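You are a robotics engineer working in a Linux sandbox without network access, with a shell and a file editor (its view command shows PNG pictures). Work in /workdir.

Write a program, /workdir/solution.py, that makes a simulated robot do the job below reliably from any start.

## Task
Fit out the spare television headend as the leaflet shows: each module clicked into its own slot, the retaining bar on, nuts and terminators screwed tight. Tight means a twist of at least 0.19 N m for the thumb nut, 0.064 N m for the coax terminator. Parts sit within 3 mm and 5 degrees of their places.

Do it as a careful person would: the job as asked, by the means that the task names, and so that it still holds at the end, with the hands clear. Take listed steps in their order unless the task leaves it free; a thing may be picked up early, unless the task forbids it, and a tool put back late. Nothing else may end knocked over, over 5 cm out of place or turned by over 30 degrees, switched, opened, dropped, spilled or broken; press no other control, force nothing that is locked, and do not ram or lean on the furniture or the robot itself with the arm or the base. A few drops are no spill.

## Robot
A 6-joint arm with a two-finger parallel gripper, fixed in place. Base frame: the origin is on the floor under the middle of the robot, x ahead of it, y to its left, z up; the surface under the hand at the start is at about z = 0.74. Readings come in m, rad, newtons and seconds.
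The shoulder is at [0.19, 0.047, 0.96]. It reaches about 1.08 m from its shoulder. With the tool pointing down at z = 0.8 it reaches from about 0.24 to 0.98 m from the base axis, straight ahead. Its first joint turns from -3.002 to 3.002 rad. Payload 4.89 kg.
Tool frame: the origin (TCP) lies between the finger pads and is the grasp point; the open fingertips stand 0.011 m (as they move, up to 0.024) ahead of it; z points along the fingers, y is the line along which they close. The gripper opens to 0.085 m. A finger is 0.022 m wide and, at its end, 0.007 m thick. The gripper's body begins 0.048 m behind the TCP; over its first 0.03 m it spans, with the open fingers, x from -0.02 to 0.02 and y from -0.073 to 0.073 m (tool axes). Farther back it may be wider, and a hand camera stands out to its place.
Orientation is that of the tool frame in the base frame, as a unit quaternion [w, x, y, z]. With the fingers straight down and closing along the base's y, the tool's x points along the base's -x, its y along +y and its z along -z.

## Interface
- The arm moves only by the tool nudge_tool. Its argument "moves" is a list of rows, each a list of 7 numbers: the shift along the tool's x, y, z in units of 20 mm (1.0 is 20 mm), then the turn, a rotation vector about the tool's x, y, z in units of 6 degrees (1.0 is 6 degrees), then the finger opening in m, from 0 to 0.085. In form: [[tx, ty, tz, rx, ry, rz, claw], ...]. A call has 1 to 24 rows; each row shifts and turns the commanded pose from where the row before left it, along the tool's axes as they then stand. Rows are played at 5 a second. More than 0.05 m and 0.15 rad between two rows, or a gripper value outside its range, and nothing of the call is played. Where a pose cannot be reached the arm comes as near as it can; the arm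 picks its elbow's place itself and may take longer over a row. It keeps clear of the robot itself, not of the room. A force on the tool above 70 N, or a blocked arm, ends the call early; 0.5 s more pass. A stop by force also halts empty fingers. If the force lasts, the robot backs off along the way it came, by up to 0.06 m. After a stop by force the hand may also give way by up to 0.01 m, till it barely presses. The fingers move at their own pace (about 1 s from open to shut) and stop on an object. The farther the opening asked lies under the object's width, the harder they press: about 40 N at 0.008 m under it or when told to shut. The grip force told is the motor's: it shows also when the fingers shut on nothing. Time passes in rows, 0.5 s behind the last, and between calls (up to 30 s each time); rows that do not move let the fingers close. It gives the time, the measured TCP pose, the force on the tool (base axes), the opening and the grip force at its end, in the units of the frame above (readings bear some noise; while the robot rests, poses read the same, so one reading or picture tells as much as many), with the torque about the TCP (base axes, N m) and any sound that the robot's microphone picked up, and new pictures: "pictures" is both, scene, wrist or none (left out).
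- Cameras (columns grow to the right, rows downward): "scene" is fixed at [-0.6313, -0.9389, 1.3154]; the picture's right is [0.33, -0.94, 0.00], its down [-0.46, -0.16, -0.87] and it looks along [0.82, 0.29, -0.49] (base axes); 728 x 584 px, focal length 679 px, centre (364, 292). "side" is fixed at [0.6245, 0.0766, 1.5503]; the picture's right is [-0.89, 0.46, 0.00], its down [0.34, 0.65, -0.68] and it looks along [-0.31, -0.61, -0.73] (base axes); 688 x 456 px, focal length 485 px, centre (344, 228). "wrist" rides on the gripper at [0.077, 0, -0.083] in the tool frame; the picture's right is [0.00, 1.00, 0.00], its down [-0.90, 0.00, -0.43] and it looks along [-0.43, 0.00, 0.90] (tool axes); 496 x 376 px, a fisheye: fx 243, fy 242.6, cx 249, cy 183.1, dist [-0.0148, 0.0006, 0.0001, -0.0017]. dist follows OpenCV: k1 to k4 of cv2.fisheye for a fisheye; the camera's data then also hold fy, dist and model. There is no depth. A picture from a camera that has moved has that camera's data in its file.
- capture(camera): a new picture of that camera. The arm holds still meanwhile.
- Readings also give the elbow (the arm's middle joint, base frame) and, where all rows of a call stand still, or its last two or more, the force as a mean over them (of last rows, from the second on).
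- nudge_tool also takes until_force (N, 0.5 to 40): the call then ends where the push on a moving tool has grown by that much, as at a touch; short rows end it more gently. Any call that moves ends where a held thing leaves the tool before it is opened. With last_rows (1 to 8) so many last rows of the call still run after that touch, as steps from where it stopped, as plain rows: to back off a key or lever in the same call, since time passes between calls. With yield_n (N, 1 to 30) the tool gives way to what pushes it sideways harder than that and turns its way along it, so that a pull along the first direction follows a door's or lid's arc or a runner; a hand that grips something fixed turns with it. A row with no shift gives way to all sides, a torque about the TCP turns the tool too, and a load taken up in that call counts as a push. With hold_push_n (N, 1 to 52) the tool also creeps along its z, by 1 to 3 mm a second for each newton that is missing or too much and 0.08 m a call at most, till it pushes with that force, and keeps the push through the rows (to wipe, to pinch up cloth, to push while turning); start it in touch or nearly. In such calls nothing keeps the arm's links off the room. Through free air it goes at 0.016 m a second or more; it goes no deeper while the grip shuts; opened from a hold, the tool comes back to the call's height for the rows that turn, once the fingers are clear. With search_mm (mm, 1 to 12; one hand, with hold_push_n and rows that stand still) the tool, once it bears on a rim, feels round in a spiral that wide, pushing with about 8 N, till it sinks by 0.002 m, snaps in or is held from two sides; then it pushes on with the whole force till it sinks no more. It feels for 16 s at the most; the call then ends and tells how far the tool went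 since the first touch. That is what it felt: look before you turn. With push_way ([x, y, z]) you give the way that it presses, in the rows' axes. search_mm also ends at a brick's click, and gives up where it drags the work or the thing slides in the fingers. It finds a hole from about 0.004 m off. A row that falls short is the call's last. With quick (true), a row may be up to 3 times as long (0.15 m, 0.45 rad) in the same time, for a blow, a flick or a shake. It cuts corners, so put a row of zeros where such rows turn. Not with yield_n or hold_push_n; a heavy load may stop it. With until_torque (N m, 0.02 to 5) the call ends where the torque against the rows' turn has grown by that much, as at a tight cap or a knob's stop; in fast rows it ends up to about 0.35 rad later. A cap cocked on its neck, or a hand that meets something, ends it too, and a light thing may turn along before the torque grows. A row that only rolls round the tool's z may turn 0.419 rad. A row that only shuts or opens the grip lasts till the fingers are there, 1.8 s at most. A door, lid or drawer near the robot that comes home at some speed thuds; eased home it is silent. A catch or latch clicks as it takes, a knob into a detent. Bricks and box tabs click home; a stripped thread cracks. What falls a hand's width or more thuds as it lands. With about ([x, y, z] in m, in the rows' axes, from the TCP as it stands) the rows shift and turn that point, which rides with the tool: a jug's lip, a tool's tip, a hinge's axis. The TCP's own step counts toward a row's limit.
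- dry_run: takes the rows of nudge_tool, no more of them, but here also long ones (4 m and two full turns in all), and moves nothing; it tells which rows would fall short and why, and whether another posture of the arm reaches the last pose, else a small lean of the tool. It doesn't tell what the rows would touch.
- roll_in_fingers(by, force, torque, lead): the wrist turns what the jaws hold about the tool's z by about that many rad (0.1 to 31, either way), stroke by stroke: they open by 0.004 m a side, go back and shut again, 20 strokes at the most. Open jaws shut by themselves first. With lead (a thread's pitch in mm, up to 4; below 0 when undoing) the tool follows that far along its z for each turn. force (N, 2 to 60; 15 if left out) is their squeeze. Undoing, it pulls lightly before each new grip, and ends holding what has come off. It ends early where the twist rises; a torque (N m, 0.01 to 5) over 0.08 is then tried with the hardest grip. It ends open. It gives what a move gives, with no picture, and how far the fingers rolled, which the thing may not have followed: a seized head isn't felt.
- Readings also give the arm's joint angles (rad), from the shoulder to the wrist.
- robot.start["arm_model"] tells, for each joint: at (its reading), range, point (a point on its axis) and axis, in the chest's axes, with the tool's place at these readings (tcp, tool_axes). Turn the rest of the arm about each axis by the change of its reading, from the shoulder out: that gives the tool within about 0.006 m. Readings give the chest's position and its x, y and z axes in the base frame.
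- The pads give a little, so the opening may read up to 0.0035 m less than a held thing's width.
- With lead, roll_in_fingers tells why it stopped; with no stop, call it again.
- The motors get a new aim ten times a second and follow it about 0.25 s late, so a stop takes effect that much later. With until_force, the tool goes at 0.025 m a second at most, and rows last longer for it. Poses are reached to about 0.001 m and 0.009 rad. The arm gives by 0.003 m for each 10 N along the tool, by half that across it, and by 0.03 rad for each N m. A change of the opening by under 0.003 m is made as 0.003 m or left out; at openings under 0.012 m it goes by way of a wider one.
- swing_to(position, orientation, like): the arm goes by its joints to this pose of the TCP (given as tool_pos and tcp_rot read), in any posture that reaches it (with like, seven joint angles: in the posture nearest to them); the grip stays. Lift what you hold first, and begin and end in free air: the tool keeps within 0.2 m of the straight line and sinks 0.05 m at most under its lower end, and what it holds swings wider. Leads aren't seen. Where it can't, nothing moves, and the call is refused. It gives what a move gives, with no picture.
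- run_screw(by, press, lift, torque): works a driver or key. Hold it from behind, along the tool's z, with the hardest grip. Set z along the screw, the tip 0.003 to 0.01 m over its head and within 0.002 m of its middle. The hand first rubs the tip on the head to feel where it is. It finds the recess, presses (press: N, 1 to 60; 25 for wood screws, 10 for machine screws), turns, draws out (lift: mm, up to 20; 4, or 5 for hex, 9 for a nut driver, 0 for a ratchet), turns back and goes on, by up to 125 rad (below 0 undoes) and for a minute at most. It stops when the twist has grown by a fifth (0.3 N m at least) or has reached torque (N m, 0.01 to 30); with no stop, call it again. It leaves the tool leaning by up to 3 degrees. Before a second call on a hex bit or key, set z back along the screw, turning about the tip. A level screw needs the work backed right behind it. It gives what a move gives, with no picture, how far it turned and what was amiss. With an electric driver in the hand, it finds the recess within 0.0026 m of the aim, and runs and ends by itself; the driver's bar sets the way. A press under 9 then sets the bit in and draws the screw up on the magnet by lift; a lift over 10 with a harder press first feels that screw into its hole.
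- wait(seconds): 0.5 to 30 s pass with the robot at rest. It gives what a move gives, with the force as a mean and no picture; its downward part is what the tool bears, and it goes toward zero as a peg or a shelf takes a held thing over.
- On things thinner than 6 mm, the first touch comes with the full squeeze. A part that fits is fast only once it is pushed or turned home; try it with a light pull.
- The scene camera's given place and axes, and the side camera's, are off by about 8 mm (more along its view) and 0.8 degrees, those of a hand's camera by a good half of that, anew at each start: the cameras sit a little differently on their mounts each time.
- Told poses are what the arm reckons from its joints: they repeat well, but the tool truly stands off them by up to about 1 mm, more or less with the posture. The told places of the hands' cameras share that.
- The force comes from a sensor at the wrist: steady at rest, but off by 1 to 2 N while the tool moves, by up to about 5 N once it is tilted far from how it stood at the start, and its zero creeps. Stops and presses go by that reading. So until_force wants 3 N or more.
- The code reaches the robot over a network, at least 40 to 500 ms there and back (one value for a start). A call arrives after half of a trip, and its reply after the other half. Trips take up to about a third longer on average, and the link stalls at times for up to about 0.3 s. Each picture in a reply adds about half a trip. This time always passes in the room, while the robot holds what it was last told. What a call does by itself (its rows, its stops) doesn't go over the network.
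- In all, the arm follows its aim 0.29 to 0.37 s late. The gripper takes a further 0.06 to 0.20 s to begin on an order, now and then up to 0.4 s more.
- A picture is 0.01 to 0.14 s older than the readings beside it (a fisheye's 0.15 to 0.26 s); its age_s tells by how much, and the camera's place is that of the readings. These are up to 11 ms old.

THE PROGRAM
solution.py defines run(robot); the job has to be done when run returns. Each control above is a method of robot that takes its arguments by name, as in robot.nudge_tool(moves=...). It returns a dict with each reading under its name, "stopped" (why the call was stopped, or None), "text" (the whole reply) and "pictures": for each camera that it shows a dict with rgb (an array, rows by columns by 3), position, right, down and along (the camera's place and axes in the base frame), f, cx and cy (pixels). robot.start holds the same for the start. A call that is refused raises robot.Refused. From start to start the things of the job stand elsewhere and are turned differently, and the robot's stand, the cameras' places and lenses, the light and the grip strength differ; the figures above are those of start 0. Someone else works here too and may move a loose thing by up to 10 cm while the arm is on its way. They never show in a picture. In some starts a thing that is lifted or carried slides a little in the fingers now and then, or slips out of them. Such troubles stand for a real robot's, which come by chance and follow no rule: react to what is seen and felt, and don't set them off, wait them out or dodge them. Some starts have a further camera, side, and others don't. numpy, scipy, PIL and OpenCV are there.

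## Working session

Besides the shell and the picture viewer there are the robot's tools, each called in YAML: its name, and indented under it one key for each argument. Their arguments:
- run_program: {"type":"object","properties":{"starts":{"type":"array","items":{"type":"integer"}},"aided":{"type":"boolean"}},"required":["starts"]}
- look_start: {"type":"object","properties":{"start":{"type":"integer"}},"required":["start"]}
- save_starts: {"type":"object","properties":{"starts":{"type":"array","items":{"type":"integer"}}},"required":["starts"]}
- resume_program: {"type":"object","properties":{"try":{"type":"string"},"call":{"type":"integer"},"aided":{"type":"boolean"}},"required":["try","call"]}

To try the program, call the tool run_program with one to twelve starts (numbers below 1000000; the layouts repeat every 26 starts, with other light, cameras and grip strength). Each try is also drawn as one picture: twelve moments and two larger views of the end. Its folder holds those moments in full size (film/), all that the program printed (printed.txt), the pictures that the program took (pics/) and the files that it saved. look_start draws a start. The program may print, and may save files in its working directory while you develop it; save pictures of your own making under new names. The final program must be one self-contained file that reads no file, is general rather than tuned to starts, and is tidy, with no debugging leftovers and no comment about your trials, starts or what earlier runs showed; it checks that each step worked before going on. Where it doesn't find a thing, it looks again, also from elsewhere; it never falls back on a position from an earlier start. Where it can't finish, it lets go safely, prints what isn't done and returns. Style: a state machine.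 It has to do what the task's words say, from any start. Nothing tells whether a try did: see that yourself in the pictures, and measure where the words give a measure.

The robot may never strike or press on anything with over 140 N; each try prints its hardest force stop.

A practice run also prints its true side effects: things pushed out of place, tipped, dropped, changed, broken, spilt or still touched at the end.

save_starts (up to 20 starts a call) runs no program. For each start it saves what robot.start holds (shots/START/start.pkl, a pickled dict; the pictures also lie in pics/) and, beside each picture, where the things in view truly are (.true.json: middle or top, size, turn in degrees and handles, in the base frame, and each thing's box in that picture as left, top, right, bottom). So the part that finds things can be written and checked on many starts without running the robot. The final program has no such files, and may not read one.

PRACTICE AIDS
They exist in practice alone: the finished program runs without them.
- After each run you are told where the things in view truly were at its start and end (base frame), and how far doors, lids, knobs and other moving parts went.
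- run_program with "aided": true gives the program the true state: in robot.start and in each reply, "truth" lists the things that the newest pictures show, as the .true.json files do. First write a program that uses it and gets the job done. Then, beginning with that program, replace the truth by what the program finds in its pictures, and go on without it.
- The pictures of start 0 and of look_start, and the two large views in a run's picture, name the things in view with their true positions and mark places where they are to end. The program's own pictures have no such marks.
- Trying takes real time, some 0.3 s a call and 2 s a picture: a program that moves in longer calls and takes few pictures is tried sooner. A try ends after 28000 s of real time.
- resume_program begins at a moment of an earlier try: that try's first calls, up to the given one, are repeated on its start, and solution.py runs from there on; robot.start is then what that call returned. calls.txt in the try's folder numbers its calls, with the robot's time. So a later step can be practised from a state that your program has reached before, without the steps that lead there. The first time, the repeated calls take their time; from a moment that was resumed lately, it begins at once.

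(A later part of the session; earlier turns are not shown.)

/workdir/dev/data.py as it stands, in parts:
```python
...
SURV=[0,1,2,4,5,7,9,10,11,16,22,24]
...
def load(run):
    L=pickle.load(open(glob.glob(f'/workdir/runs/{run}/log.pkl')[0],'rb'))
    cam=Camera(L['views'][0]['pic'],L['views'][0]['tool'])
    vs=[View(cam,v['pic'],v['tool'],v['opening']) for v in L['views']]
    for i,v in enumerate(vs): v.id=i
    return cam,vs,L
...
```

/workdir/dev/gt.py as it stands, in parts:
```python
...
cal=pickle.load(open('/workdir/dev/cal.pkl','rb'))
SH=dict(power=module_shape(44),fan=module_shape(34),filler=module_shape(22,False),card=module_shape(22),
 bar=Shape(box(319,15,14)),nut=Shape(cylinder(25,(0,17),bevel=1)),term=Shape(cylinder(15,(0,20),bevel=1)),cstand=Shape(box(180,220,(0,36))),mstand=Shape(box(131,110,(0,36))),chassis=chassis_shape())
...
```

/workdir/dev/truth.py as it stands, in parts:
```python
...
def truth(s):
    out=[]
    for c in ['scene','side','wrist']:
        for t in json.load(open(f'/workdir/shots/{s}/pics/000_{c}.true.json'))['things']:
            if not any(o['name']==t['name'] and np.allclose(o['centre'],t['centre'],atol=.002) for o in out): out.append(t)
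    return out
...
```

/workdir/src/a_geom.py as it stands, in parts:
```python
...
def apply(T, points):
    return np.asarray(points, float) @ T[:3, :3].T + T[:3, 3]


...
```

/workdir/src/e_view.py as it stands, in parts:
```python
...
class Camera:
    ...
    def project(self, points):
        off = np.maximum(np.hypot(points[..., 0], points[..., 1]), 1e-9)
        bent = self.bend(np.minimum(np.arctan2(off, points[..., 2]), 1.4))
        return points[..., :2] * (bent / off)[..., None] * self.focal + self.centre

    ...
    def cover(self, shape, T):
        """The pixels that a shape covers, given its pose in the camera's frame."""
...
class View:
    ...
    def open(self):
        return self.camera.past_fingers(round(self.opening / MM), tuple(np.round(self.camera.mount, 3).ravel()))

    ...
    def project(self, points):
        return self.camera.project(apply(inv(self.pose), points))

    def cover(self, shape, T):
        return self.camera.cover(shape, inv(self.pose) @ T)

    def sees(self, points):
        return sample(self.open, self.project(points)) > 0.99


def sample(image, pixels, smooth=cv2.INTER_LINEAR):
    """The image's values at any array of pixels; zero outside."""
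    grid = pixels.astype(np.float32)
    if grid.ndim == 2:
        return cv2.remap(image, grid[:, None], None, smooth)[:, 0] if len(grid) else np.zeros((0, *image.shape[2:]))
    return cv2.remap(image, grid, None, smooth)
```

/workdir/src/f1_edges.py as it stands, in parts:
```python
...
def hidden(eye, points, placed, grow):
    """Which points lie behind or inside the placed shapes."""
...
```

```bash
cd /workdir; cat src/f_look.py src/f1_edges.py src/g_arm.py src/tracing.py; cat dev/survey.py dev/data.py dev/gt.py
```

```text
from e_view import *  # BUILD-DROP


def viewpoints(camera, target, distance, wish, roll=None):
    """Tool poses from which the camera looks at the target, those nearest the wished direction first."""
    directions = [-UP, unit(wish)] + [np.array([np.sin(t) * np.cos(a), np.sin(t) * np.sin(a), -np.cos(t)])
                                      for t in np.radians([14, 28, 42, 56]) for a in np.arange(12) * 30 * DEG]
    for direction in sorted(directions, key=lambda d: -d @ unit(wish)):
        turns = np.arange(12) * 30 * DEG if roll is None else roll + np.radians([0, 20, -20])
        for turn in turns:
            down = np.array([np.cos(turn), np.sin(turn), 0])
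            T = frame(target - distance * direction, down, direction) @ inv(camera.mount)
            if T[2, 2] < -0.45:
                yield np.arccos(min(1, direction @ unit(wish))), T
from e_view import *  # BUILD-DROP


# --------------------------------------------------------------------------------------------
# Fine poses, from a shape's edges
# --------------------------------------------------------------------------------------------
def hidden(eye, points, placed, grow):
    """Which points lie behind or inside the placed shapes."""
    out = np.zeros(len(points), bool)
    if len(points) == 0:
        return out
    reach = np.linalg.norm(points - eye, axis=1).max()
    rays = unit(points - eye)
    for shape, T in placed:
        for prism in shape.prisms:
            offset = apply(T, prism.middle[:3, 3]) - eye
            along = np.clip(rays @ offset, 0, reach)
            near = ~out & (offset @ offset - 2 * along * (rays @ offset) + along ** 2 < (np.linalg.norm(prism.half) + grow) ** 2)
            if near.any():
                back = inv(T)
                out[near] = prism.blocks(apply(back, eye), apply(back, points[near]), grow)
    return out


def outline_in(view, shape, T, others):
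    """The shape's edge points that the view shows: in its own frame, as pixels, and with their normals."""
    eye = apply(inv(T), view.eye)
    pixel = np.linalg.norm(eye - shape.centre) / view.camera.focal[0]
    points, along, _, _ = shape.edge_points(eye, *shape.outline(eye, 3 * pixel))
    world = apply(T, points)
    pixels = view.project(world)
    tangent = view.project(apply(T, points + along * pixel)) - pixels
    keep = view.sees(world) & (np.linalg.norm(tangent, axis=1) > 0.2)
    keep &= np.all((pixels > 4) & (pixels < view.camera.size - 5), axis=1)
    keep[keep] = ~hidden(view.eye, world[keep] + 2 * MM * unit(view.eye - world[keep]), others, 0.5 * MM)
    return points[keep], pixels[keep], unit(tangent[keep]) @ [[0, 1], [-1, 0]]


def nearest_edges(view, pixels, normals, reach):
    """How far along each normal the picture has an edge, and how clear that edge is, from 0 to 1."""
    if len(pixels) == 0:
        return np.zeros(0), np.zeros(0)
    steps = np.arange(-reach - 1, reach + 1.01, 0.25)
    lines = pixels[:, None] + steps[:, None] * normals[:, None]
    beside = (normals @ [[0, 1], [-1, 0]])[:, None]
    profile = sum(sample(view.rgb, lines + k * beside, cv2.INTER_CUBIC) for k in (-1, 0, 1)) / 3
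    slope = cv2.GaussianBlur(np.linalg.norm(profile[:, 4:] - profile[:, :-4], axis=2), (7, 1), 1.5)
    before, at, after, steps = slope[:, :-2], slope[:, 1:-1], slope[:, 2:], steps[3:-3]
    merit = np.where((at >= before) & (at > after), at * np.exp(-0.85 * (steps / reach) ** 2), 0)
    best = np.arange(len(pixels)), merit.argmax(axis=1)
    a, b, c = before[best], at[best], after[best]
    offset = steps[best[1]] + 0.125 * (a - c) / np.minimum(a - 2 * b + c, -1e-6)
    return np.clip(offset, -reach, reach), np.where(merit[best] > 0, np.clip((b - 5) / 15, 0, 1), 0)


def fit_edges(shape, T, views, others, spread, axes=None, reaches=(3, 2, 1.5, 1.2), mount_spread=None):
    """Moves a pose until the shape's edges lie on those of the pictures.

    `spread` is how far the pose may plausibly shift (mm) and turn (degrees) along the frame `axes`.
    With `mount_spread` the camera's seat on the tool is corrected too.
    Returns the pose and the share of the edges that were found in place.
    """
    camera = views[0].camera
    axes = shift(*apply(T, shape.centre)) if axes is None else axes
    local, seat = inv(axes) @ T, camera.correction
    scale = np.array(list(spread) + list(mount_spread or [])) * np.resize([MM] * 3 + [DEG] * 3, 12 if mount_spread else 6)

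    def poses(x):
        d = x * scale
        return axes @ pose(d[:3], d[3:6]) @ local, seat @ pose(d[6:9], d[9:]) if mount_spread else seat

    x, support = np.zeros(len(scale)), 0.0
    for reach in reaches:
        T, camera.correction = poses(x)
        seen = [(view, *outline_in(view, shape, T, others)) for view in views]
        offset, clear = map(np.concatenate, zip(*[nearest_edges(view, pixels, normals, reach) for view, _, pixels, normals in seen]))
        if len(offset) < 8:
            return T, 0.0

        def moved(x):
            T, correction = poses(x)
            return np.concatenate([np.sum((camera.project(apply(inv(view.told @ correction) @ T, points)) - pixels) * normals, axis=1)
                                   for view, points, pixels, normals in seen])

        J = np.column_stack([moved(x + 1e-3 * e) / 1e-3 for e in np.eye(len(x))])
        step = np.zeros(len(x))
        for _ in range(8):
            weight = clear / (1 + ((J @ step - offset) / (0.3 * reach)) ** 2) / reach
            step = np.linalg.solve(J.T @ (J * weight[:, None]) + np.eye(len(x)), J.T @ (weight * offset) - x)
        x = x + step
        support = np.mean(np.minimum(1, 3 * clear) * (np.abs(J @ step - offset) < 0.8))
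    T, camera.correction = poses(x)
    return T, support
from e_view import *  # BUILD-DROP


# --------------------------------------------------------------------------------------------
# The arm
# --------------------------------------------------------------------------------------------
class Setback(Exception):
    """A step did not work; the job looks again and goes on."""


class Dropped(Setback):
    """The held part has left the fingers."""


def tool_pose(reply):
    w, x, y, z = reply["tcp_rot"]
    return pose(reply["tool_pos"], Rotation.from_quat([x, y, z, w]).as_rotvec())


class Arm:
    def __init__(self, robot):
        self.robot = robot
        self.kin = Kinematics(robot.start)
        self.take(robot.start)
        self.aim = self.tool  # the commanded pose, from which the next row counts
        self.claw = min(self.opening, 0.085)
        self.held_width = None
        self.camera = Camera(robot.start["pictures"]["wrist"], self.tool)
        self.view = View(self.camera, robot.start["pictures"]["wrist"], self.tool, self.opening)

    def take(self, reply):
        self.reply = reply
        self.tool = tool_pose(reply)
        self.q = np.delete(reply["joint angles"], 2)
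        self.opening = reply["opening"]
        self.stopped = reply["stopped"] or ""
        self.heard = str(reply.get("heard", ""))
        self.force = np.array(reply.get("mean force", reply["contact_force"]))

    def play(self, poses, still=0, **options):
        """Runs the tool through the poses. Tells whether it got to the end."""
        poses = list(poses)
        poses += [poses[-1] if poses else self.aim] * still
        calls = -(-len(poses) // 24)
        for part in np.array_split(np.arange(len(poses)), calls):
            rows = []
            for i in part:
                step = inv(self.aim) @ poses[i]
                rows.append([*(step[:3, 3] / 0.02).tolist(), *(rotvec_of(step) / (6 * DEG)).tolist(), float(self.claw)])
                self.aim = poses[i]
            extra = {key: value for key, value in options.items() if key != "pictures" or part[-1] == len(poses) - 1}
            self.take(self.robot.nudge_tool(moves=rows, **extra))
            trace_call(self, len(rows), extra)  # BUILD-DROP
            if self.stopped or "hold_push_n" in options:
                self.aim = self.tool
                break
        if self.held_width and self.opening < self.held_width - 5 * MM:
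            self.held_width = None
            raise Dropped("it slipped out of the fingers")
        return not self.stopped

    def line(self, goal, step=0.02, **options):
        distance, angle = gap(self.aim, goal)
        count = int(max(distance / step, angle / 0.1)) + 1
        return self.play([blend(self.aim, goal, (i + 1) / count) for i in range(count)], **options)

    def follow(self, route, step, **options):
        """Runs along joint waypoints, easing in and out at each."""
        poses = []
        for a, b in zip(route, route[1:]):
            fine = [self.kin.forward(q) for q in np.linspace(a, b, 21)]
            length = np.cumsum([0] + [max(np.divide(gap(A, B), (step, 0.125))) for A, B in zip(fine, fine[1:])])
            if length[-1] > 0.01:
                speeds = np.minimum(1, 0.4 * np.arange(1, int(length[-1]) + 4))
                speeds = np.minimum(speeds, speeds[::-1])
                marks = np.interp(np.cumsum(speeds) / speeds.sum() * length[-1], length, np.linspace(0, 1, 21))
                poses += [self.kin.forward(a + (b - a) * mark) for mark in marks]
        return self.play(poses or [self.aim], **options)

    def grip(self, opening, **options):
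        self.claw = opening
        self.play([], still=1, **options)

    def look(self):
        """The picture that came with the last reply, or a new one."""
        picture = (self.reply.get("pictures") or {}).get("wrist") or self.robot.capture(camera="wrist")["pictures"]["wrist"]
        self.view = View(self.camera, picture, self.tool, self.opening)
        trace_view(self, picture)  # BUILD-DROP
        return self.view


from tracing import *  # BUILD-DROP
"""development only: logs calls and pictures"""
import pickle, numpy as np, time
from a_geom import *
np.set_printoptions(suppress=True,linewidth=200,precision=4)
class LOG:
    f=None; views=[]; calls=0; events=[]; on=True
def note(*a):
    if not LOG.on: return
    if LOG.f is None: LOG.f=open('notes.txt','w')
    print(*a,file=LOG.f,flush=True)
KNOWN={'stopped','text','time','tool_pos','tcp_rot','contact_force','moment','opening','grip_force','joint angles','elbow','chest position','chest axes','pictures','truth','mean force','arm_model'}
def trace_call(arm,n,opt):
    l=arm.reply; LOG.calls+=1
    d=(arm.tool[:3,3]-arm.aim[:3,3])*1e3; r=rotvec_of(arm.tool@inv(arm.aim))*1e3
    ex={k:v for k,v in l.items() if k not in KNOWN and not k.startswith(('joints allow','stopped in'))}
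    o={k:v for k,v in opt.items() if k not in('pictures','push_way')}
    note(f"   c{LOG.calls} t{l['time']} n{n} p{(arm.tool[:3,3]*1e3).round(1).tolist()} d{d.round(1).tolist()} r{r.round(0).astype(int).tolist()} F{arm.force.round(1).tolist()} o{l['opening']}",o or '',(l['stopped'] or '')[:110],ex or '')
def trace_view(arm,pic):
    arm.view.id=len(LOG.views)
    LOG.views.append(dict(pic={k:v for k,v in pic.items()},tool=arm.tool,opening=arm.opening,call=LOG.calls,truth=arm.reply.get('truth')))
    note(f'   view {arm.view.id}')
def event(kind,**k): LOG.events.append(dict(kind=kind,call=LOG.calls,**k))
def trace_save():
    pickle.dump(dict(views=LOG.views,events=LOG.events),open('log.pkl','wb'))
import sys; sys.path.insert(0,'/workdir/src'); sys.path.insert(0,'/workdir/dev')
from g_arm import *
from f_look import *
def red(v):
    r,g,b=v.rgb.transpose(2,0,1)+8
    return ((r>1.7*g)&(r>1.6*b)&(g<1.35*b)&v.open)
def blob(views):
    xs=np.arange(-.3,1.15,.005); ys=np.arange(-1.15,1.15,.005); X,Y=np.meshgrid(xs,ys); P=np.dstack([X,Y,0*X+.82])
    v=views[-1]; m=(sample(red(v).astype(np.float32),v.project(P))>.5)&(np.hypot(X,Y)<1.05)
    m=cv2.morphologyEx(m.astype(np.uint8),cv2.MORPH_CLOSE,np.ones((3,3),np.uint8))
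    n,lab,st,_=cv2.connectedComponentsWithStats(m)
    if n<2: return None
    k=1+st[1:,4].argmax(); pts=np.column_stack([X[lab==k],Y[lab==k]]).astype(np.float32)
    (cx,cy),(w,h),a=cv2.minAreaRect(pts); a=a*DEG+(np.pi/2 if h>w else 0)
    if -np.sin(a)*cx+np.cos(a)*cy<0: a+=np.pi
    note('blob',st[k,4],cx,cy,w,h,a/DEG)
    return shift(cx,cy,.74)@rot_z(a)
def run(robot):
    arm=Arm(robot); arm.look()
    def go(target,dist,wish,sp,roll=None):
        c=[]
        for off,T in viewpoints(arm.camera,np.array(target),dist,np.array(wish,float),roll):
            q=arm.kin.solve(T)
            if q is not None and q[2]>.4: c.append((off+.12*np.abs(q-arm.q).max()+.3*np.arccos(-T[2,2]),len(c),T))
        for _,_,T in sorted(c):
            if sp.room(T,arm.claw)<.02: continue
            r=sp.route(arm.q,T,arm.claw)
            if r is None: continue
            arm.follow(r,.045,still=3,pictures='wrist'); return arm.look()
        note('no view',target)
    sp=Space(arm.kin,.74,[(Shape(cylinder(2400,(700,990))),np.eye(4))])
    CH=blob([arm.view])
    for i in range(2):
        go(CH[:3,3],.45,-UP,sp); N=blob([arm.view]); d=gap(N,CH)[0]; CH=N
        if d<.03: break
    event('chassis',T=CH)
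    sp=Space(arm.kin,.74,[(Shape(box(1400,700,(0,130)),box((-300,400),(250,800),(0,290))),CH)])
    for x,y in [(-.42,-.18),(-.42,.12),(-.14,.15),(.14,.15),(.42,.12),(.42,-.18),(.14,-.2),(-.14,-.2)]:
        go(apply(CH,(x,y,0)),.40,-UP,sp)
    R=CH[:3,:3]; a=yaw_of(CH)
    for tgt,wish,roll in [((-.1,0,.09),(.5,0,-1),0),((0,0,.09),(0,.55,-1),np.pi/2),((.1,0,.09),(-.5,0,-1),np.pi),((0.1,0,.09),(0,-.1,-1),-np.pi/2),((-.08,0,.09),(0,0,-1),np.pi/2),((.12,0,.09),(0,.3,-1),np.pi/2)]:
        go(apply(CH,tgt),.22,R@wish,sp,a+roll)
    trace_save()
import sys,glob,pickle,json,time; sys.path.insert(0,'/workdir/src'); sys.path.insert(0,'/workdir/dev')
from f1_edges import *
from truth import truth
from tile import tile
np.set_printoptions(suppress=True,linewidth=200,precision=3)
SURV=[0,1,2,4,5,7,9,10,11,16,22,24]
CHS={0:(.332,-.615,-135),1:(.368,-.58,-135),2:(.403,-.615,-135),4:(.474,-.615,-135),5:(.72,-.2,-90),7:(.509,-.509,-135),9:(.57,.25,-90),10:(.62,-.1,-90),11:(.686,.474,-45),16:(.368,-.58,-135),22:(.439,-.58,-135),24:(.509,-.58,-135)}
def load(run):
    L=pickle.load(open(glob.glob(f'/workdir/runs/{run}/log.pkl')[0],'rb'))
    cam=Camera(L['views'][0]['pic'],L['views'][0]['tool'])
    vs=[View(cam,v['pic'],v['tool'],v['opening']) for v in L['views']]
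    for i,v in enumerate(vs): v.id=i
    return cam,vs,L
def draw(v,items,scale=2,margin=25,crop=True,others=()):
    pts=[outline_in(v,S,T,others)[1] for S,T in items]; uv=np.vstack(pts)
    lo,hi=(np.maximum(uv.min(0).astype(int)-margin,0),uv.max(0).astype(int)+margin) if crop and len(uv) else (np.zeros(2,int),v.camera.size)
    im=cv2.resize(v.rgb[lo[1]:hi[1],lo[0]:hi[0],::-1].astype(np.uint8),None,fx=scale,fy=scale,interpolation=cv2.INTER_CUBIC)
    for k,p in enumerate(pts):
        for q in (p-lo+.5)*scale-.5: cv2.circle(im,tuple(np.round(q*16).astype(int)),10,[(0,255,0),(255,0,255),(0,0,255),(255,255,0)][k%4],-1,cv2.LINE_AA,4)
    return im
from data import *
cal=pickle.load(open('/workdir/dev/cal.pkl','rb'))
SH=dict(power=module_shape(44),fan=module_shape(34),filler=module_shape(22,False),card=module_shape(22),
 bar=Shape(box(319,15,14)),nut=Shape(cylinder(25,(0,17),bevel=1)),term=Shape(cylinder(15,(0,20),bevel=1)),cstand=Shape(box(180,220,(0,36))),mstand=Shape(box(131,110,(0,36))),chassis=chassis_shape())
CARDS=dict(purple=(69,55),orange=(23,55),white=(-23,55),blue=(69,-55),yellow=(-23,-55),green=(-69,-55))
def lying(c,az,up):
    z=np.array([np.cos(az),np.sin(az),0]); return frame(c,np.cross(z,UP*up),z)
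def rough(s,CH):
    T=truth(s); out=[('chassis','chassis',[CH]),('mstand','mstand',[CH@shift(.2975,.07)])]
    cards=[t for t in T if t['name']=='channel card']; a=cards[0]['yaw']*DEG
    c=np.mean([t['centre'] for t in cards],0); ST=shift(*c[:2],.74)@rot_z(a)@shift(-.00767,.002)
    out.append(('cstand','cstand',[ST]))
    for n,xy in CARDS.items(): out.append((n,'card',[ST@shift(xy[0]*MM,xy[1]*MM,.0855)]))
    for t in T:
        c=np.array(t['centre']); a=t['yaw']*DEG; n=t['name']
        k={'power module':'power','fan module':'fan','blank filler':'filler'}.get(n)
        if k: out.append((k,k,[lying(c,a+f,u)@shift(0,.002,.0225 if k=='filler' else .0265) for f in(0,np.pi) for u in(1,-1)]))
        if n=='retaining bar': out.append(('bar','bar',[shift(*c)@rot_z(a)]))
        if n=='thumb nut': out.append(('nut','nut',[shift(*c[:2],.74)]))
        if n=='coax terminator': out.append(('term','term',[lying(c,a,1)@shift(z=-.01)]))
    return out
if __name__=='__main__':
  G={}
  for s in SURV:
    cam,vs,L=load(f'011_start{s}'); CH,cam.correction=cal[s]; R=rough(s,CH); res=[]; msg=''
    for i,(n,k,Ts) in enumerate(R):
        if n=='chassis': res.append((n,k,CH)); continue
        oth=[(SH[k2],T2[0]) for j,(_,k2,T2) in enumerate(R) if j!=i]
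        c=apply(Ts[0],SH[k].centre); use=sorted([v for v in vs[1:] if v.sees(c[None])[0]],key=lambda v:np.linalg.norm(v.eye-c))[:6]
        fits=[fit_edges(SH[k],T,use,oth,(2,2,1,1,1,1) if n!='filler' else (2,2,3,6,6,2),reaches=(3,2,1.5,1.2)) for T in Ts]
        b=int(np.argmax([f[1] for f in fits])); T,sup=fits[b]; res.append((n,k,T))
        msg+=f' {n[:3]}{b if len(Ts)>1 else ""}:{sup:.2f}/{np.linalg.norm(apply(T,SH[k].centre)-apply(Ts[b],SH[k].centre))*1e3:.1f}'
    print(s,msg); G[s]=res
  pickle.dump(G,open('gt.pkl','wb'))
```

View /workdir/start0/pics/000_scene.png

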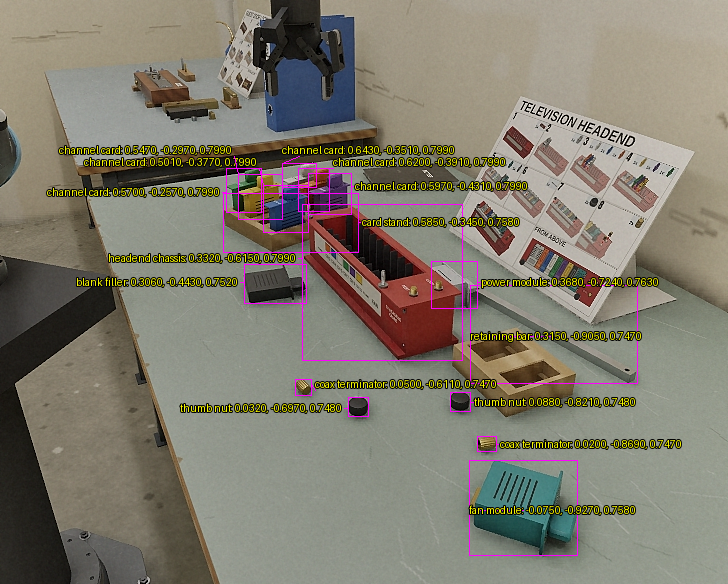

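```bash
cd /workdir; cat dev/truth.py dev/tile.py; ls runs runs/011_start0 runs/011_start0/pics shots | head -120; cat runs/011_start0/notes.txt | head -50; python3 -c "
import sys; sys.path.insert(0,'dev')
from truth import truth
for t in truth(0): print(t)"
```

```text
import json, numpy as np, pickle
def truth(s):
    out=[]
    for c in ['scene','side','wrist']:
        for t in json.load(open(f'/workdir/shots/{s}/pics/000_{c}.true.json'))['things']:
            if not any(o['name']==t['name'] and np.allclose(o['centre'],t['centre'],atol=.002) for o in out): out.append(t)
    return out
if __name__=='__main__':
  for s in range(26):
    T=truth(s)
    ch=[t for t in T if t['name']=='headend chassis'][0]
    a=np.radians(ch['yaw']); R=np.array([[np.cos(a),-np.sin(a)],[np.sin(a),np.cos(a)]]); c=np.array(ch['centre'][:2])
    print(s,'chassis',ch['centre'],ch['yaw'],'robot in ch',np.round(R.T@(-c),2), len(T))
    o=''
    for t in sorted(T,key=lambda t:t['name']):
        if t['name'] in('channel card','headend chassis'): continue
        p=R.T@(np.array(t['centre'][:2])-c)
        o+=f" {t['name'][:4]}({p[0]:.2f},{p[1]:.2f},{t['centre'][2]:.3f}|{(t['yaw']-ch['yaw']+180)%360-180:.0f},{t['tilt']}|r{np.hypot(*t['centre'][:2]):.2f})"
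    print(o)
import sys, cv2, numpy as np
def tile(ims,cols,scale=1,out='/workdir/dev/a.png',labels=None):
    ims=[cv2.resize(i,None,fx=scale,fy=scale,interpolation=cv2.INTER_CUBIC if scale>1 else cv2.INTER_AREA) if scale!=1 else i.copy() for i in ims]
    h=max(i.shape[0] for i in ims); w=max(i.shape[1] for i in ims)
    ims=[cv2.copyMakeBorder(i,0,h-i.shape[0],0,w-i.shape[1],0) for i in ims]
    if labels:
        for i,l in zip(ims,labels): cv2.putText(i,str(l),(4,16),0,.55,(0,255,255),1,cv2.LINE_AA)
    while len(ims)%cols: ims.append(np.zeros_like(ims[0]))
    cv2.imwrite(out,np.vstack([np.hstack(ims[i:i+cols]) for i in range(0,len(ims),cols)]))
if __name__=='__main__':
    fs=sys.argv[3:]
    tile([cv2.imread(f) for f in fs],int(sys.argv[1]),float(sys.argv[2]),labels=[f.split('/')[-1][:-4] for f in fs])
runs:
002_start1
004_start0
005_start3
005_start4
005_start5
005_start6
006_start3
007_start3
008_start3
009_start3
010_start3
011_start0
011_start1
011_start10
011_start11
011_start16
011_start2
011_start22
011_start24
011_start4
011_start5
011_start7
011_start9

runs/011_start0:
calls.txt
film
film.png
log.pkl
notes.txt
pics
printed.txt
solution.py

runs/011_start0/pics:
000_scene.json
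000_scene.png
000_side.json
000_side.png
000_wrist.json
000_wrist.png
001_wrist.json
001_wrist.png
002_wrist.json
002_wrist.png
004_wrist.json
004_wrist.png
006_wrist.json
006_wrist.png
007_wrist.json
007_wrist.png
009_wrist.json
009_wrist.png
010_wrist.json
010_wrist.png
012_wrist.json
012_wrist.png
013_wrist.json
013_wrist.png
015_wrist.json
015_wrist.png
018_wrist.json
018_wrist.png
019_wrist.json
019_wrist.png
021_wrist.json
021_wrist.png
024_wrist.json
024_wrist.png
027_wrist.json
027_wrist.png
028_wrist.json
028_wrist.png

shots:
0
1
10
11
12
13
14
15
16
17
18
19
2
20
21
22
23
24
25
3
4
5
6
7
8
9
   view 0
blob 1358 0.3309326171875 -0.6210588216781616 0.3891649842262268 0.12102624773979187 225.55625534057617
   c1 t3.5 n11 p[359.6, -603.8, 1082.8] d[-0.1, -0.0, -0.0] r[1, -1, 0] F[0.3, -0.2, 0.4] o0.0851   
   view 1
blob 454 0.35875001549720764 -0.6062501072883606 0.3288046419620514 0.09192389994859695 225.0
   c2 t6.4 n6 p[387.2, -588.9, 1082.9] d[-0.3, 0.1, 0.1] r[1, -1, 0] F[0.3, -0.3, 0.3] o0.0851   
   view 2
blob 432 0.3662499785423279 -0.5987500548362732 0.3075915277004242 0.09192390739917755 225.0
   c3 t11.6 n16 p[535.4, -141.3, 1032.7] d[0.0, -0.4, -0.1] r[3, -2, -4] F[-0.1, -0.0, 0.7] o0.0851   
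   view 3
   c4 t15.6 n12 p[730.4, -357.8, 1034.0] d[-0.4, 0.0, 1.2] r[2, -3, -1] F[-0.5, 1.0, 0.4] o0.0851   
   view 4
   c5 t19.4 n11 p[570.4, -572.3, 1033.2] d[-0.3, -0.0, 0.4] r[-3, -4, 1] F[-0.0, 1.0, 0.7] o0.0851   
   view 5
   c6 t23.5 n12 p[372.6, -770.6, 1032.9] d[-0.1, -0.4, 0.1] r[1, -2, 2] F[-0.0, 0.8, 0.3] o0.0851   
   view 6
   c7 t27.6 n12 p[108.6, -916.2, 1024.0] d[-0.5, -0.4, -0.0] r[2, -1, -3] F[-0.2, 0.9, 0.8] o0.0851   
   view 7
   c8 t31.3 n10 p[-29.0, -751.1, 1032.5] d[0.2, 0.1, -0.3] r[-3, 0, 1] F[1.0, 0.4, 0.3] o0.0851   
   view 8
   c9 t35.4 n12 p[154.9, -539.2, 1032.9] d[0.3, -0.2, 0.1] r[3, -7, 2] F[0.2, 0.7, 0.6] o0.0851   
   view 9
   c10 t39.5 n12 p[340.3, -329.2, 1032.4] d[0.2, -0.2, -0.4] r[-1, -4, 2] F[0.4, 0.4, 0.8] o0.0851   
   view 10
   c11 t44.5 n17 p[412.0, -433.3, 996.3] d[0.0, 0.2, 0.2] r[-2, 0, 1] F[0.1, 1.0, 0.5] o0.0851   
   c12 t48.8 n16 p[452.4, -514.3, 946.7] d[0.6, -0.3, 0.8] r[-2, 1, -3] F[0.9, 1.0, 0.3] o0.0851   
   view 11
   c13 t54.1 n18 p[349.2, -580.3, 945.5] d[0.2, 0.4, 0.4] r[-1, -1, 0] F[0.9, 1.4, -0.1] o0.0851   
   view 12
   c14 t58.7 n15 p[288.4, -693.9, 945.5] d[0.2, 0.0, 0.6] r[-1, -1, 1] F[1.0, 1.0, 0.4] o0.0851   
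   view 13
   c15 t64.2 n19 p[280.1, -683.2, 940.7] d[0.4, -0.3, 0.6] r[4, -4, -1] F[0.9, 1.1, -0.1] o0.0851   
   c16 t69.0 n19 p[273.0, -663.5, 946.4] d[0.1, 0.4, 1.0] r[1, -1, -1] F[0.3, 0.8, -0.3] o0.0851   
   view 14
   c17 t73.2 n13 p[379.4, -623.5, 934.6] d[0.3, -0.5, 0.6] r[-2, 2, -3] F[0.6, 0.8, -0.6] o0.0851   
   c18 t76.8 n12 p[437.4, -572.4, 943.7] d[-0.1, -0.0, 0.9] r[-4, 3, 3] F[0.4, 0.4, 0.1] o0.0851   
   view 15
   c19 t80.2 n10 p[272.0, -690.5, 947.8] d[0.2, -0.4, 0.6] r[3, -2, 0] F[0.6, 1.1, 0.1] o0.0851   
   view 16
{'name': 'retaining bar', 'centre': [0.315, -0.905, 0.747], 'size': [0.319, 0.015, 0.014], 'yaw': 55.0, 'tilt': 0, 'foot_top_z': [0.74, 0.754], 'box': [470, 285, 637, 383]}
{'name': 'power module', 'centre': [0.368, -0.724, 0.763], 'size': [0.047, 0.092, 0.107], 'yaw': 132.0, 'tilt': 89, 'foot_top_z': [0.738, 0.788], 'box': [431, 261, 477, 308]}
{'name': 'fan module', 'centre': [-0.075, -0.927, 0.758], 'size': [0.037, 0.092, 0.107], 'yaw': 84.0, 'tilt': 89, 'foot_top_z': [0.738, 0.778], 'box': [469, 460, 577, 555]}
{'name': 'channel card', 'centre': [0.62, -0.391, 0.799], 'size': [0.025, 0.092, 0.107], 'yaw': -120.0, 'tilt': 0, 'foot_top_z': [0.746, 0.853], 'box': [298, 168, 329, 211]}
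{'name': 'channel card', 'centre': [0.501, -0.377, 0.799], 'size': [0.025, 0.092, 0.107], 'yaw': -120.0, 'tilt': 0, 'foot_top_z': [0.746, 0.853], 'box': [263, 185, 308, 232]}
{'name': 'channel card', 'centre': [0.643, -0.351, 0.799], 'size': [0.025, 0.092, 0.107], 'yaw': -120.0, 'tilt': 0, 'foot_top_z': [0.746, 0.853], 'box': [282, 163, 316, 187]}
{'name': 'channel card', 'centre': [0.57, -0.257, 0.799], 'size': [0.025, 0.092, 0.107], 'yaw': -120.0, 'tilt': 0, 'foot_top_z': [0.746, 0.853], 'box': [226, 168, 261, 212]}
{'name': 'channel card', 'centre': [0.597, -0.431, 0.799], 'size': [0.025, 0.092, 0.107], 'yaw': -120.0, 'tilt': 0, 'foot_top_z': [0.746, 0.853], 'box': [308, 173, 351, 214]}
{'name': 'channel card', 'centre': [0.547, -0.297, 0.799], 'size': [0.025, 0.092, 0.107], 'yaw': -120.0, 'tilt': 0, 'foot_top_z': [0.746, 0.853], 'box': [238, 174, 282, 219]}
{'name': 'blank filler', 'centre': [0.306, -0.443, 0.752], 'size': [0.025, 0.092, 0.099], 'yaw': 125.0, 'tilt': 89, 'foot_top_z': [0.738, 0.766], 'box': [244, 264, 306, 303]}
{'name': 'thumb nut', 'centre': [0.032, -0.697, 0.748], 'size': [0.026, 0.026, 0.017], 'yaw': -93.0, 'tilt': 0, 'foot_top_z': [0.74, 0.757], 'box': [348, 397, 368, 416]}
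{'name': 'thumb nut', 'centre': [0.088, -0.821, 0.748], 'size': [0.026, 0.026, 0.017], 'yaw': 84.0, 'tilt': 0, 'foot_top_z': [0.74, 0.757], 'box': [450, 392, 470, 411]}
{'name': 'coax terminator', 'centre': [0.02, -0.869, 0.747], 'size': [0.015, 0.015, 0.02], 'yaw': -56.0, 'tilt': 90, 'foot_top_z': [0.74, 0.755], 'box': [477, 436, 496, 451]}
{'name': 'coax terminator', 'centre': [0.05, -0.611, 0.747], 'size': [0.015, 0.015, 0.02], 'yaw': -128.0, 'tilt': 90, 'foot_top_z': [0.74, 0.755], 'box': [295, 379, 311, 395]}
{'name': 'headend chassis', 'centre': [0.332, -0.615, 0.799], 'size': [0.38, 0.104, 0.119], 'yaw': -135.0, 'tilt': 0, 'foot_top_z': [0.74, 0.859], 'box': [302, 204, 462, 360]}
{'name': 'card stand', 'centre': [0.585, -0.345, 0.758], 'size': [0.18, 0.22, 0.036], 'yaw': -120.0, 'tilt': 0, 'foot_top_z': [0.74, 0.776], 'box': [223, 193, 358, 252]}
```

```bash
cd /workdir; python3 dev/tile.py 3 1 $(ls runs/011_start0/pics/*wrist.png | sed -n '1p;4,11p'); python3 dev/truth.py | cut -c1-330
```

```text
0 chassis [0.332, -0.615, 0.799] -135.0 robot in ch [-0.2  -0.67] 16
 blan(-0.10,-0.14,0.752|-100,89|r0.54) card(-0.37,-0.01,0.758|15,0|r0.68) coax(0.40,-0.04,0.747|79,90|r0.87) coax(0.20,-0.20,0.747|7,90|r0.61) fan (0.51,-0.07,0.758|-141,89|r0.93) powe(0.05,0.10,0.763|-93,89|r0.81) reta(0.22,0.19,0.747|-170,0|r0.96) thum(0.27,-0.15,0.748|42,0|r0.70) thum(0.32,-0.03,0.748|-141,0|r0.83)
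1 chassis [0.368, -0.58, 0.799] -135.0 robot in ch [-0.15 -0.67] 15
 blan(-0.31,-0.21,0.752|-86,89|r0.48) coax(0.30,-0.04,0.747|101,90|r0.77) coax(0.14,-0.14,0.747|114,90|r0.61) fan (0.45,-0.04,0.758|67,89|r0.87) powe(0.21,0.17,0.763|-174,89|r0.91) reta(-0.08,-0.17,0.747|154,0|r0.50) thum(0.30,-0.13,0.748|-5,0|r0.71) thum(0.04,0.13,0.748|-93,0|r0.82)
2 chassis [0.403, -0.615, 0.799] -135.0 robot in ch [-0.15 -0.72] 16
 blan(-0.49,-0.01,0.752|25,89|r0.79) card(-0.32,0.05,0.758|-1,0|r0.79) coax(0.43,-0.00,0.747|-28,90|r0.92) coax(0.25,0.17,0.747|26,90|r0.97) fan (0.38,-0.17,0.758|169,89|r0.76) powe(0.21,-0.14,0.763|178,89|r0.68) reta(-0.05,0.17,0.747|-171,0|r0.89) thum(0.10,0.25,0.748|-90,0|r1.00) thum(0.11,-0.12,0.748|-39,0|r0.66)
3 chassis [0.438, 0.438, 0.799] -45.0 robot in ch [-0.   -0.62] 16
 blan(-0.21,-0.13,0.752|179,89|r0.54) coax(0.25,0.18,0.747|179,90|r0.84) coax(0.20,-0.15,0.747|-19,90|r0.51) fan (0.30,-0.13,0.758|-12,89|r0.57) modu(0.30,0.07,0.758|0,0|r0.75) powe(0.48,-0.13,0.763|-134,89|r0.69) reta(0.00,0.14,0.747|-161,0|r0.76) thum(0.00,-0.09,0.748|-155,0|r0.53) thum(0.29,-0.04,0.748|-157,0|r0.65)Traceback (most recent call last):
  File "/workdir/dev/truth.py", line 11, in <module>
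    ch=[t for t in T if t['name']=='headend chassis'][0]
       ~~~~~~~~~~~~~~~~~~~~~~~~~~~~~~~~~~~~~~~~~~~~~~^^^
IndexError: list index out of range
```

View /workdir/dev/a.png

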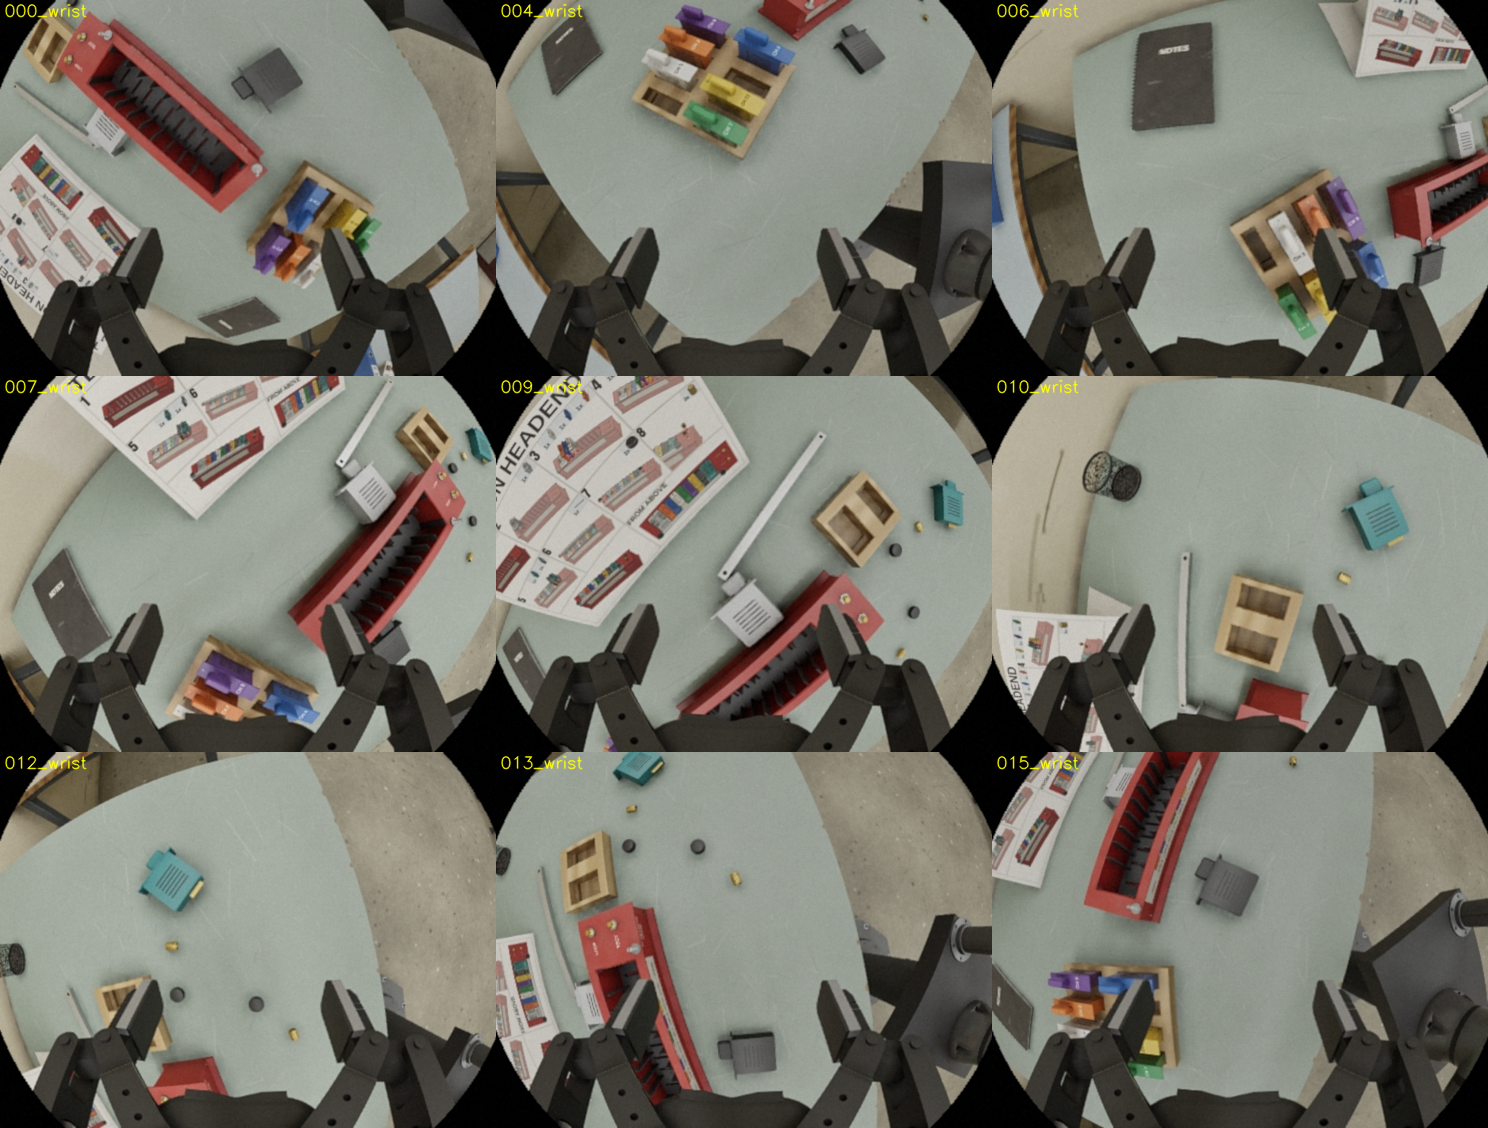

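```bash
cd /workdir/dev; cat > col.py <<'EOF'
from gt import *
G=pickle.load(open('gt.pkl','rb'))
def tones(rgb):
    l=np.log(rgb+6); return np.dstack([l.mean(2),l[...,0]-l[...,1],l[...,2]-l[...,1]])
D={}
for s in SURV:
    cam,vs,L=load(f'011_start{s}'); CH,cam.correction=cal[s]; tabs=[]
    for v in vs:
        if v.id in(1,2): continue
        t=tones(v.rgb)
        X,Y=np.meshgrid(np.arange(-.7,.7,.01),np.arange(-.35,.2,.01)); P=apply(CH,np.dstack([X,Y,0*X]).reshape(-1,3))
        P=P[v.sees(P)]; P=P[~hidden(v.eye,P+.002*UP,[(SH[k],T) for n,k,T in G[s]],.004)]
        d=np.linalg.norm(P-v.eye,axis=1); P=P[d<.65]
        c=sample(t,v.project(P)); tab=np.median(c,0); tabs.append(tab)
        D.setdefault('table',[]).append(np.c_[c-tab,np.full(len(c),s)])
        for i,(n,k,T) in enumerate(G[s]):
            if np.linalg.norm(T[:3,3]-v.eye)>.55: continue
            m=cv2.erode(v.cover(SH[k],T),np.ones((3,3),np.uint8))*(v.open>0)
            for j,(n2,k2,T2) in enumerate(G[s]):
                if j!=i and (k2 not in('cstand',) or k!='card'): m=m*(1-v.cover(SH[k2],T2))
            c=t[m>0]
            if len(c): 
                c=c[np.random.permutation(len(c))[:400]]; D.setdefault(n,[]).append(np.c_[c-tab,np.full(len(c),s)])
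    tabs=np.array(tabs); print(s,'table',tabs.mean(0),'sd',tabs.std(0),'L range',tabs[:,0].min().round(2),tabs[:,0].max().round(2))
D={k:np.vstack(v) for k,v in D.items()}; pickle.dump(D,open('col.pkl','wb'))
for k,v in D.items(): print(f'{k:8}',len(v),*[np.percentile(v[:,i],[2,15,50,85,98]).round(2) for i in range(3)])
im=np.full((700,1400,3),255,np.uint8)
cols=dict(table=(120,160,120),chassis=(0,0,200),mstand=(80,140,190),cstand=(80,140,190),purple=(160,0,120),orange=(0,120,255),white=(255,180,255),blue=(255,60,0),yellow=(0,220,220),green=(0,190,0),power=(150,150,150),fan=(150,150,0),filler=(0,0,0),bar=(255,200,120),nut=(70,0,70),term=(0,90,110))
for k,v in D.items():
    for p in v[np.random.permutation(len(v))[:1500]]:
        cv2.circle(im,(int(300+p[1]*230),int(350-p[2]*230)),1,cols[k],-1)
        cv2.circle(im,(int(1000+(p[1]-p[2])*150),int(150-p[0]*250)),1,cols[k],-1)
cv2.imwrite('a.png',im)
EOF
OMP_NUM_THREADS=1 python3 col.py
```

```text
0 table [ 5.075 -0.044 -0.061] sd [0.03  0.001 0.002] L range 5.03 5.14
1 table [ 4.991 -0.061 -0.087] sd [0.039 0.002 0.002] L range 4.93 5.05
2 table [ 5.098 -0.044 -0.101] sd [0.044 0.001 0.002] L range 5.03 5.21
4 table [ 5.123 -0.06  -0.081] sd [0.044 0.001 0.003] L range 5.04 5.18
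5 table [ 5.154 -0.036 -0.101] sd [0.044 0.001 0.002] L range 5.08 5.24
7 table [ 4.729 -0.016 -0.156] sd [0.05  0.002 0.002] L range 4.66 4.82
9 table [ 5.044 -0.043 -0.079] sd [0.06  0.001 0.003] L range 4.95 5.14
10 table [ 4.995 -0.049 -0.066] sd [0.057 0.001 0.002] L range 4.88 5.08
11 table [ 5.114 -0.03  -0.111] sd [0.048 0.002 0.002] L range 5.04 5.2
16 table [ 5.05  -0.063 -0.06 ] sd [0.041 0.002 0.003] L range 4.99 5.15
22 table [ 4.875 -0.056 -0.131] sd [0.038 0.001 0.001] L range 4.81 4.95
24 table [ 5.138 -0.036 -0.043] sd [0.039 0.001 0.001] L range 5.06 5.2
table    347469 [-0.3  -0.07  0.    0.04  0.08] [-0.02 -0.01  0.    0.01  0.02] [-0.03 -0.01  0.    0.01  0.02]
chassis  51651 [-2.48 -1.82 -0.77 -0.29 -0.05] [0.05 0.11 0.63 1.02 1.45] [-0.19 -0.05  0.01  0.06  0.11]
cstand   38956 [-1.38 -0.84 -0.44 -0.1   0.02] [0.14 0.18 0.23 0.29 0.42] [-0.49 -0.37 -0.24 -0.16 -0.08]
purple   38512 [-1.71 -1.28 -0.79 -0.29 -0.09] [0.17 0.25 0.35 0.48 0.65] [-0.42 -0.2   0.41  0.62  0.77]
orange   24264 [-1.82 -1.4  -0.85 -0.2  -0.03] [0.24 0.41 0.6  0.84 0.97] [-0.8  -0.6  -0.4  -0.23  0.23]
white    22202 [-1.09 -0.66 -0.07  0.24  0.32] [0.04 0.06 0.09 0.24 0.41] [-0.33 -0.15 -0.    0.04  0.07]
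blue     41581 [-1.51 -1.11 -0.78 -0.26 -0.09] [-0.5  -0.38 -0.19  0.22  0.32] [-0.41 -0.08  0.42  0.56  0.66]
yellow   23301 [-1.58 -1.04 -0.57 -0.09  0.04] [0.14 0.17 0.27 0.36 0.46] [-1.48 -1.11 -0.75 -0.38 -0.21]
green    16633 [-1.98 -1.47 -0.67 -0.28 -0.08] [-0.67 -0.52 -0.35 -0.01  0.26] [-1.45 -0.69 -0.36 -0.24 -0.14]
power    39011 [-0.94 -0.47  0.08  0.2   0.26] [0.02 0.04 0.05 0.06 0.13] [-0.11 -0.    0.05  0.07  0.09]
filler   33063 [-1.9  -1.17 -0.69 -0.51 -0.32] [-0.04  0.02  0.06  0.09  0.15] [-0.12 -0.03  0.03  0.05  0.08]
mstand   43172 [-1.26 -0.86 -0.27 -0.    0.1 ] [0.14 0.17 0.21 0.32 0.43] [-0.56 -0.4  -0.24 -0.18 -0.13]
bar      46223 [-0.72 -0.42  0.2   0.36  0.45] [-0.04  0.01  0.05  0.06  0.09] [-0.06 -0.02  0.05  0.08  0.1 ]
nut      31516 [-1.92 -1.35 -0.77 -0.59 -0.45] [-0.04  0.01  0.06  0.09  0.12] [-0.14 -0.05  0.02  0.05  0.08]
term     13949 [-1.23 -0.65 -0.24  0.01  0.15] [0.09 0.13 0.17 0.22 0.31] [-0.87 -0.58 -0.4  -0.3  -0.2 ]
fan      26066 [-1.42 -1.02 -0.37 -0.21 -0.12] [-0.81 -0.63 -0.45 -0.31 -0.12] [-0.12  0.01  0.06  0.08  0.09]
```

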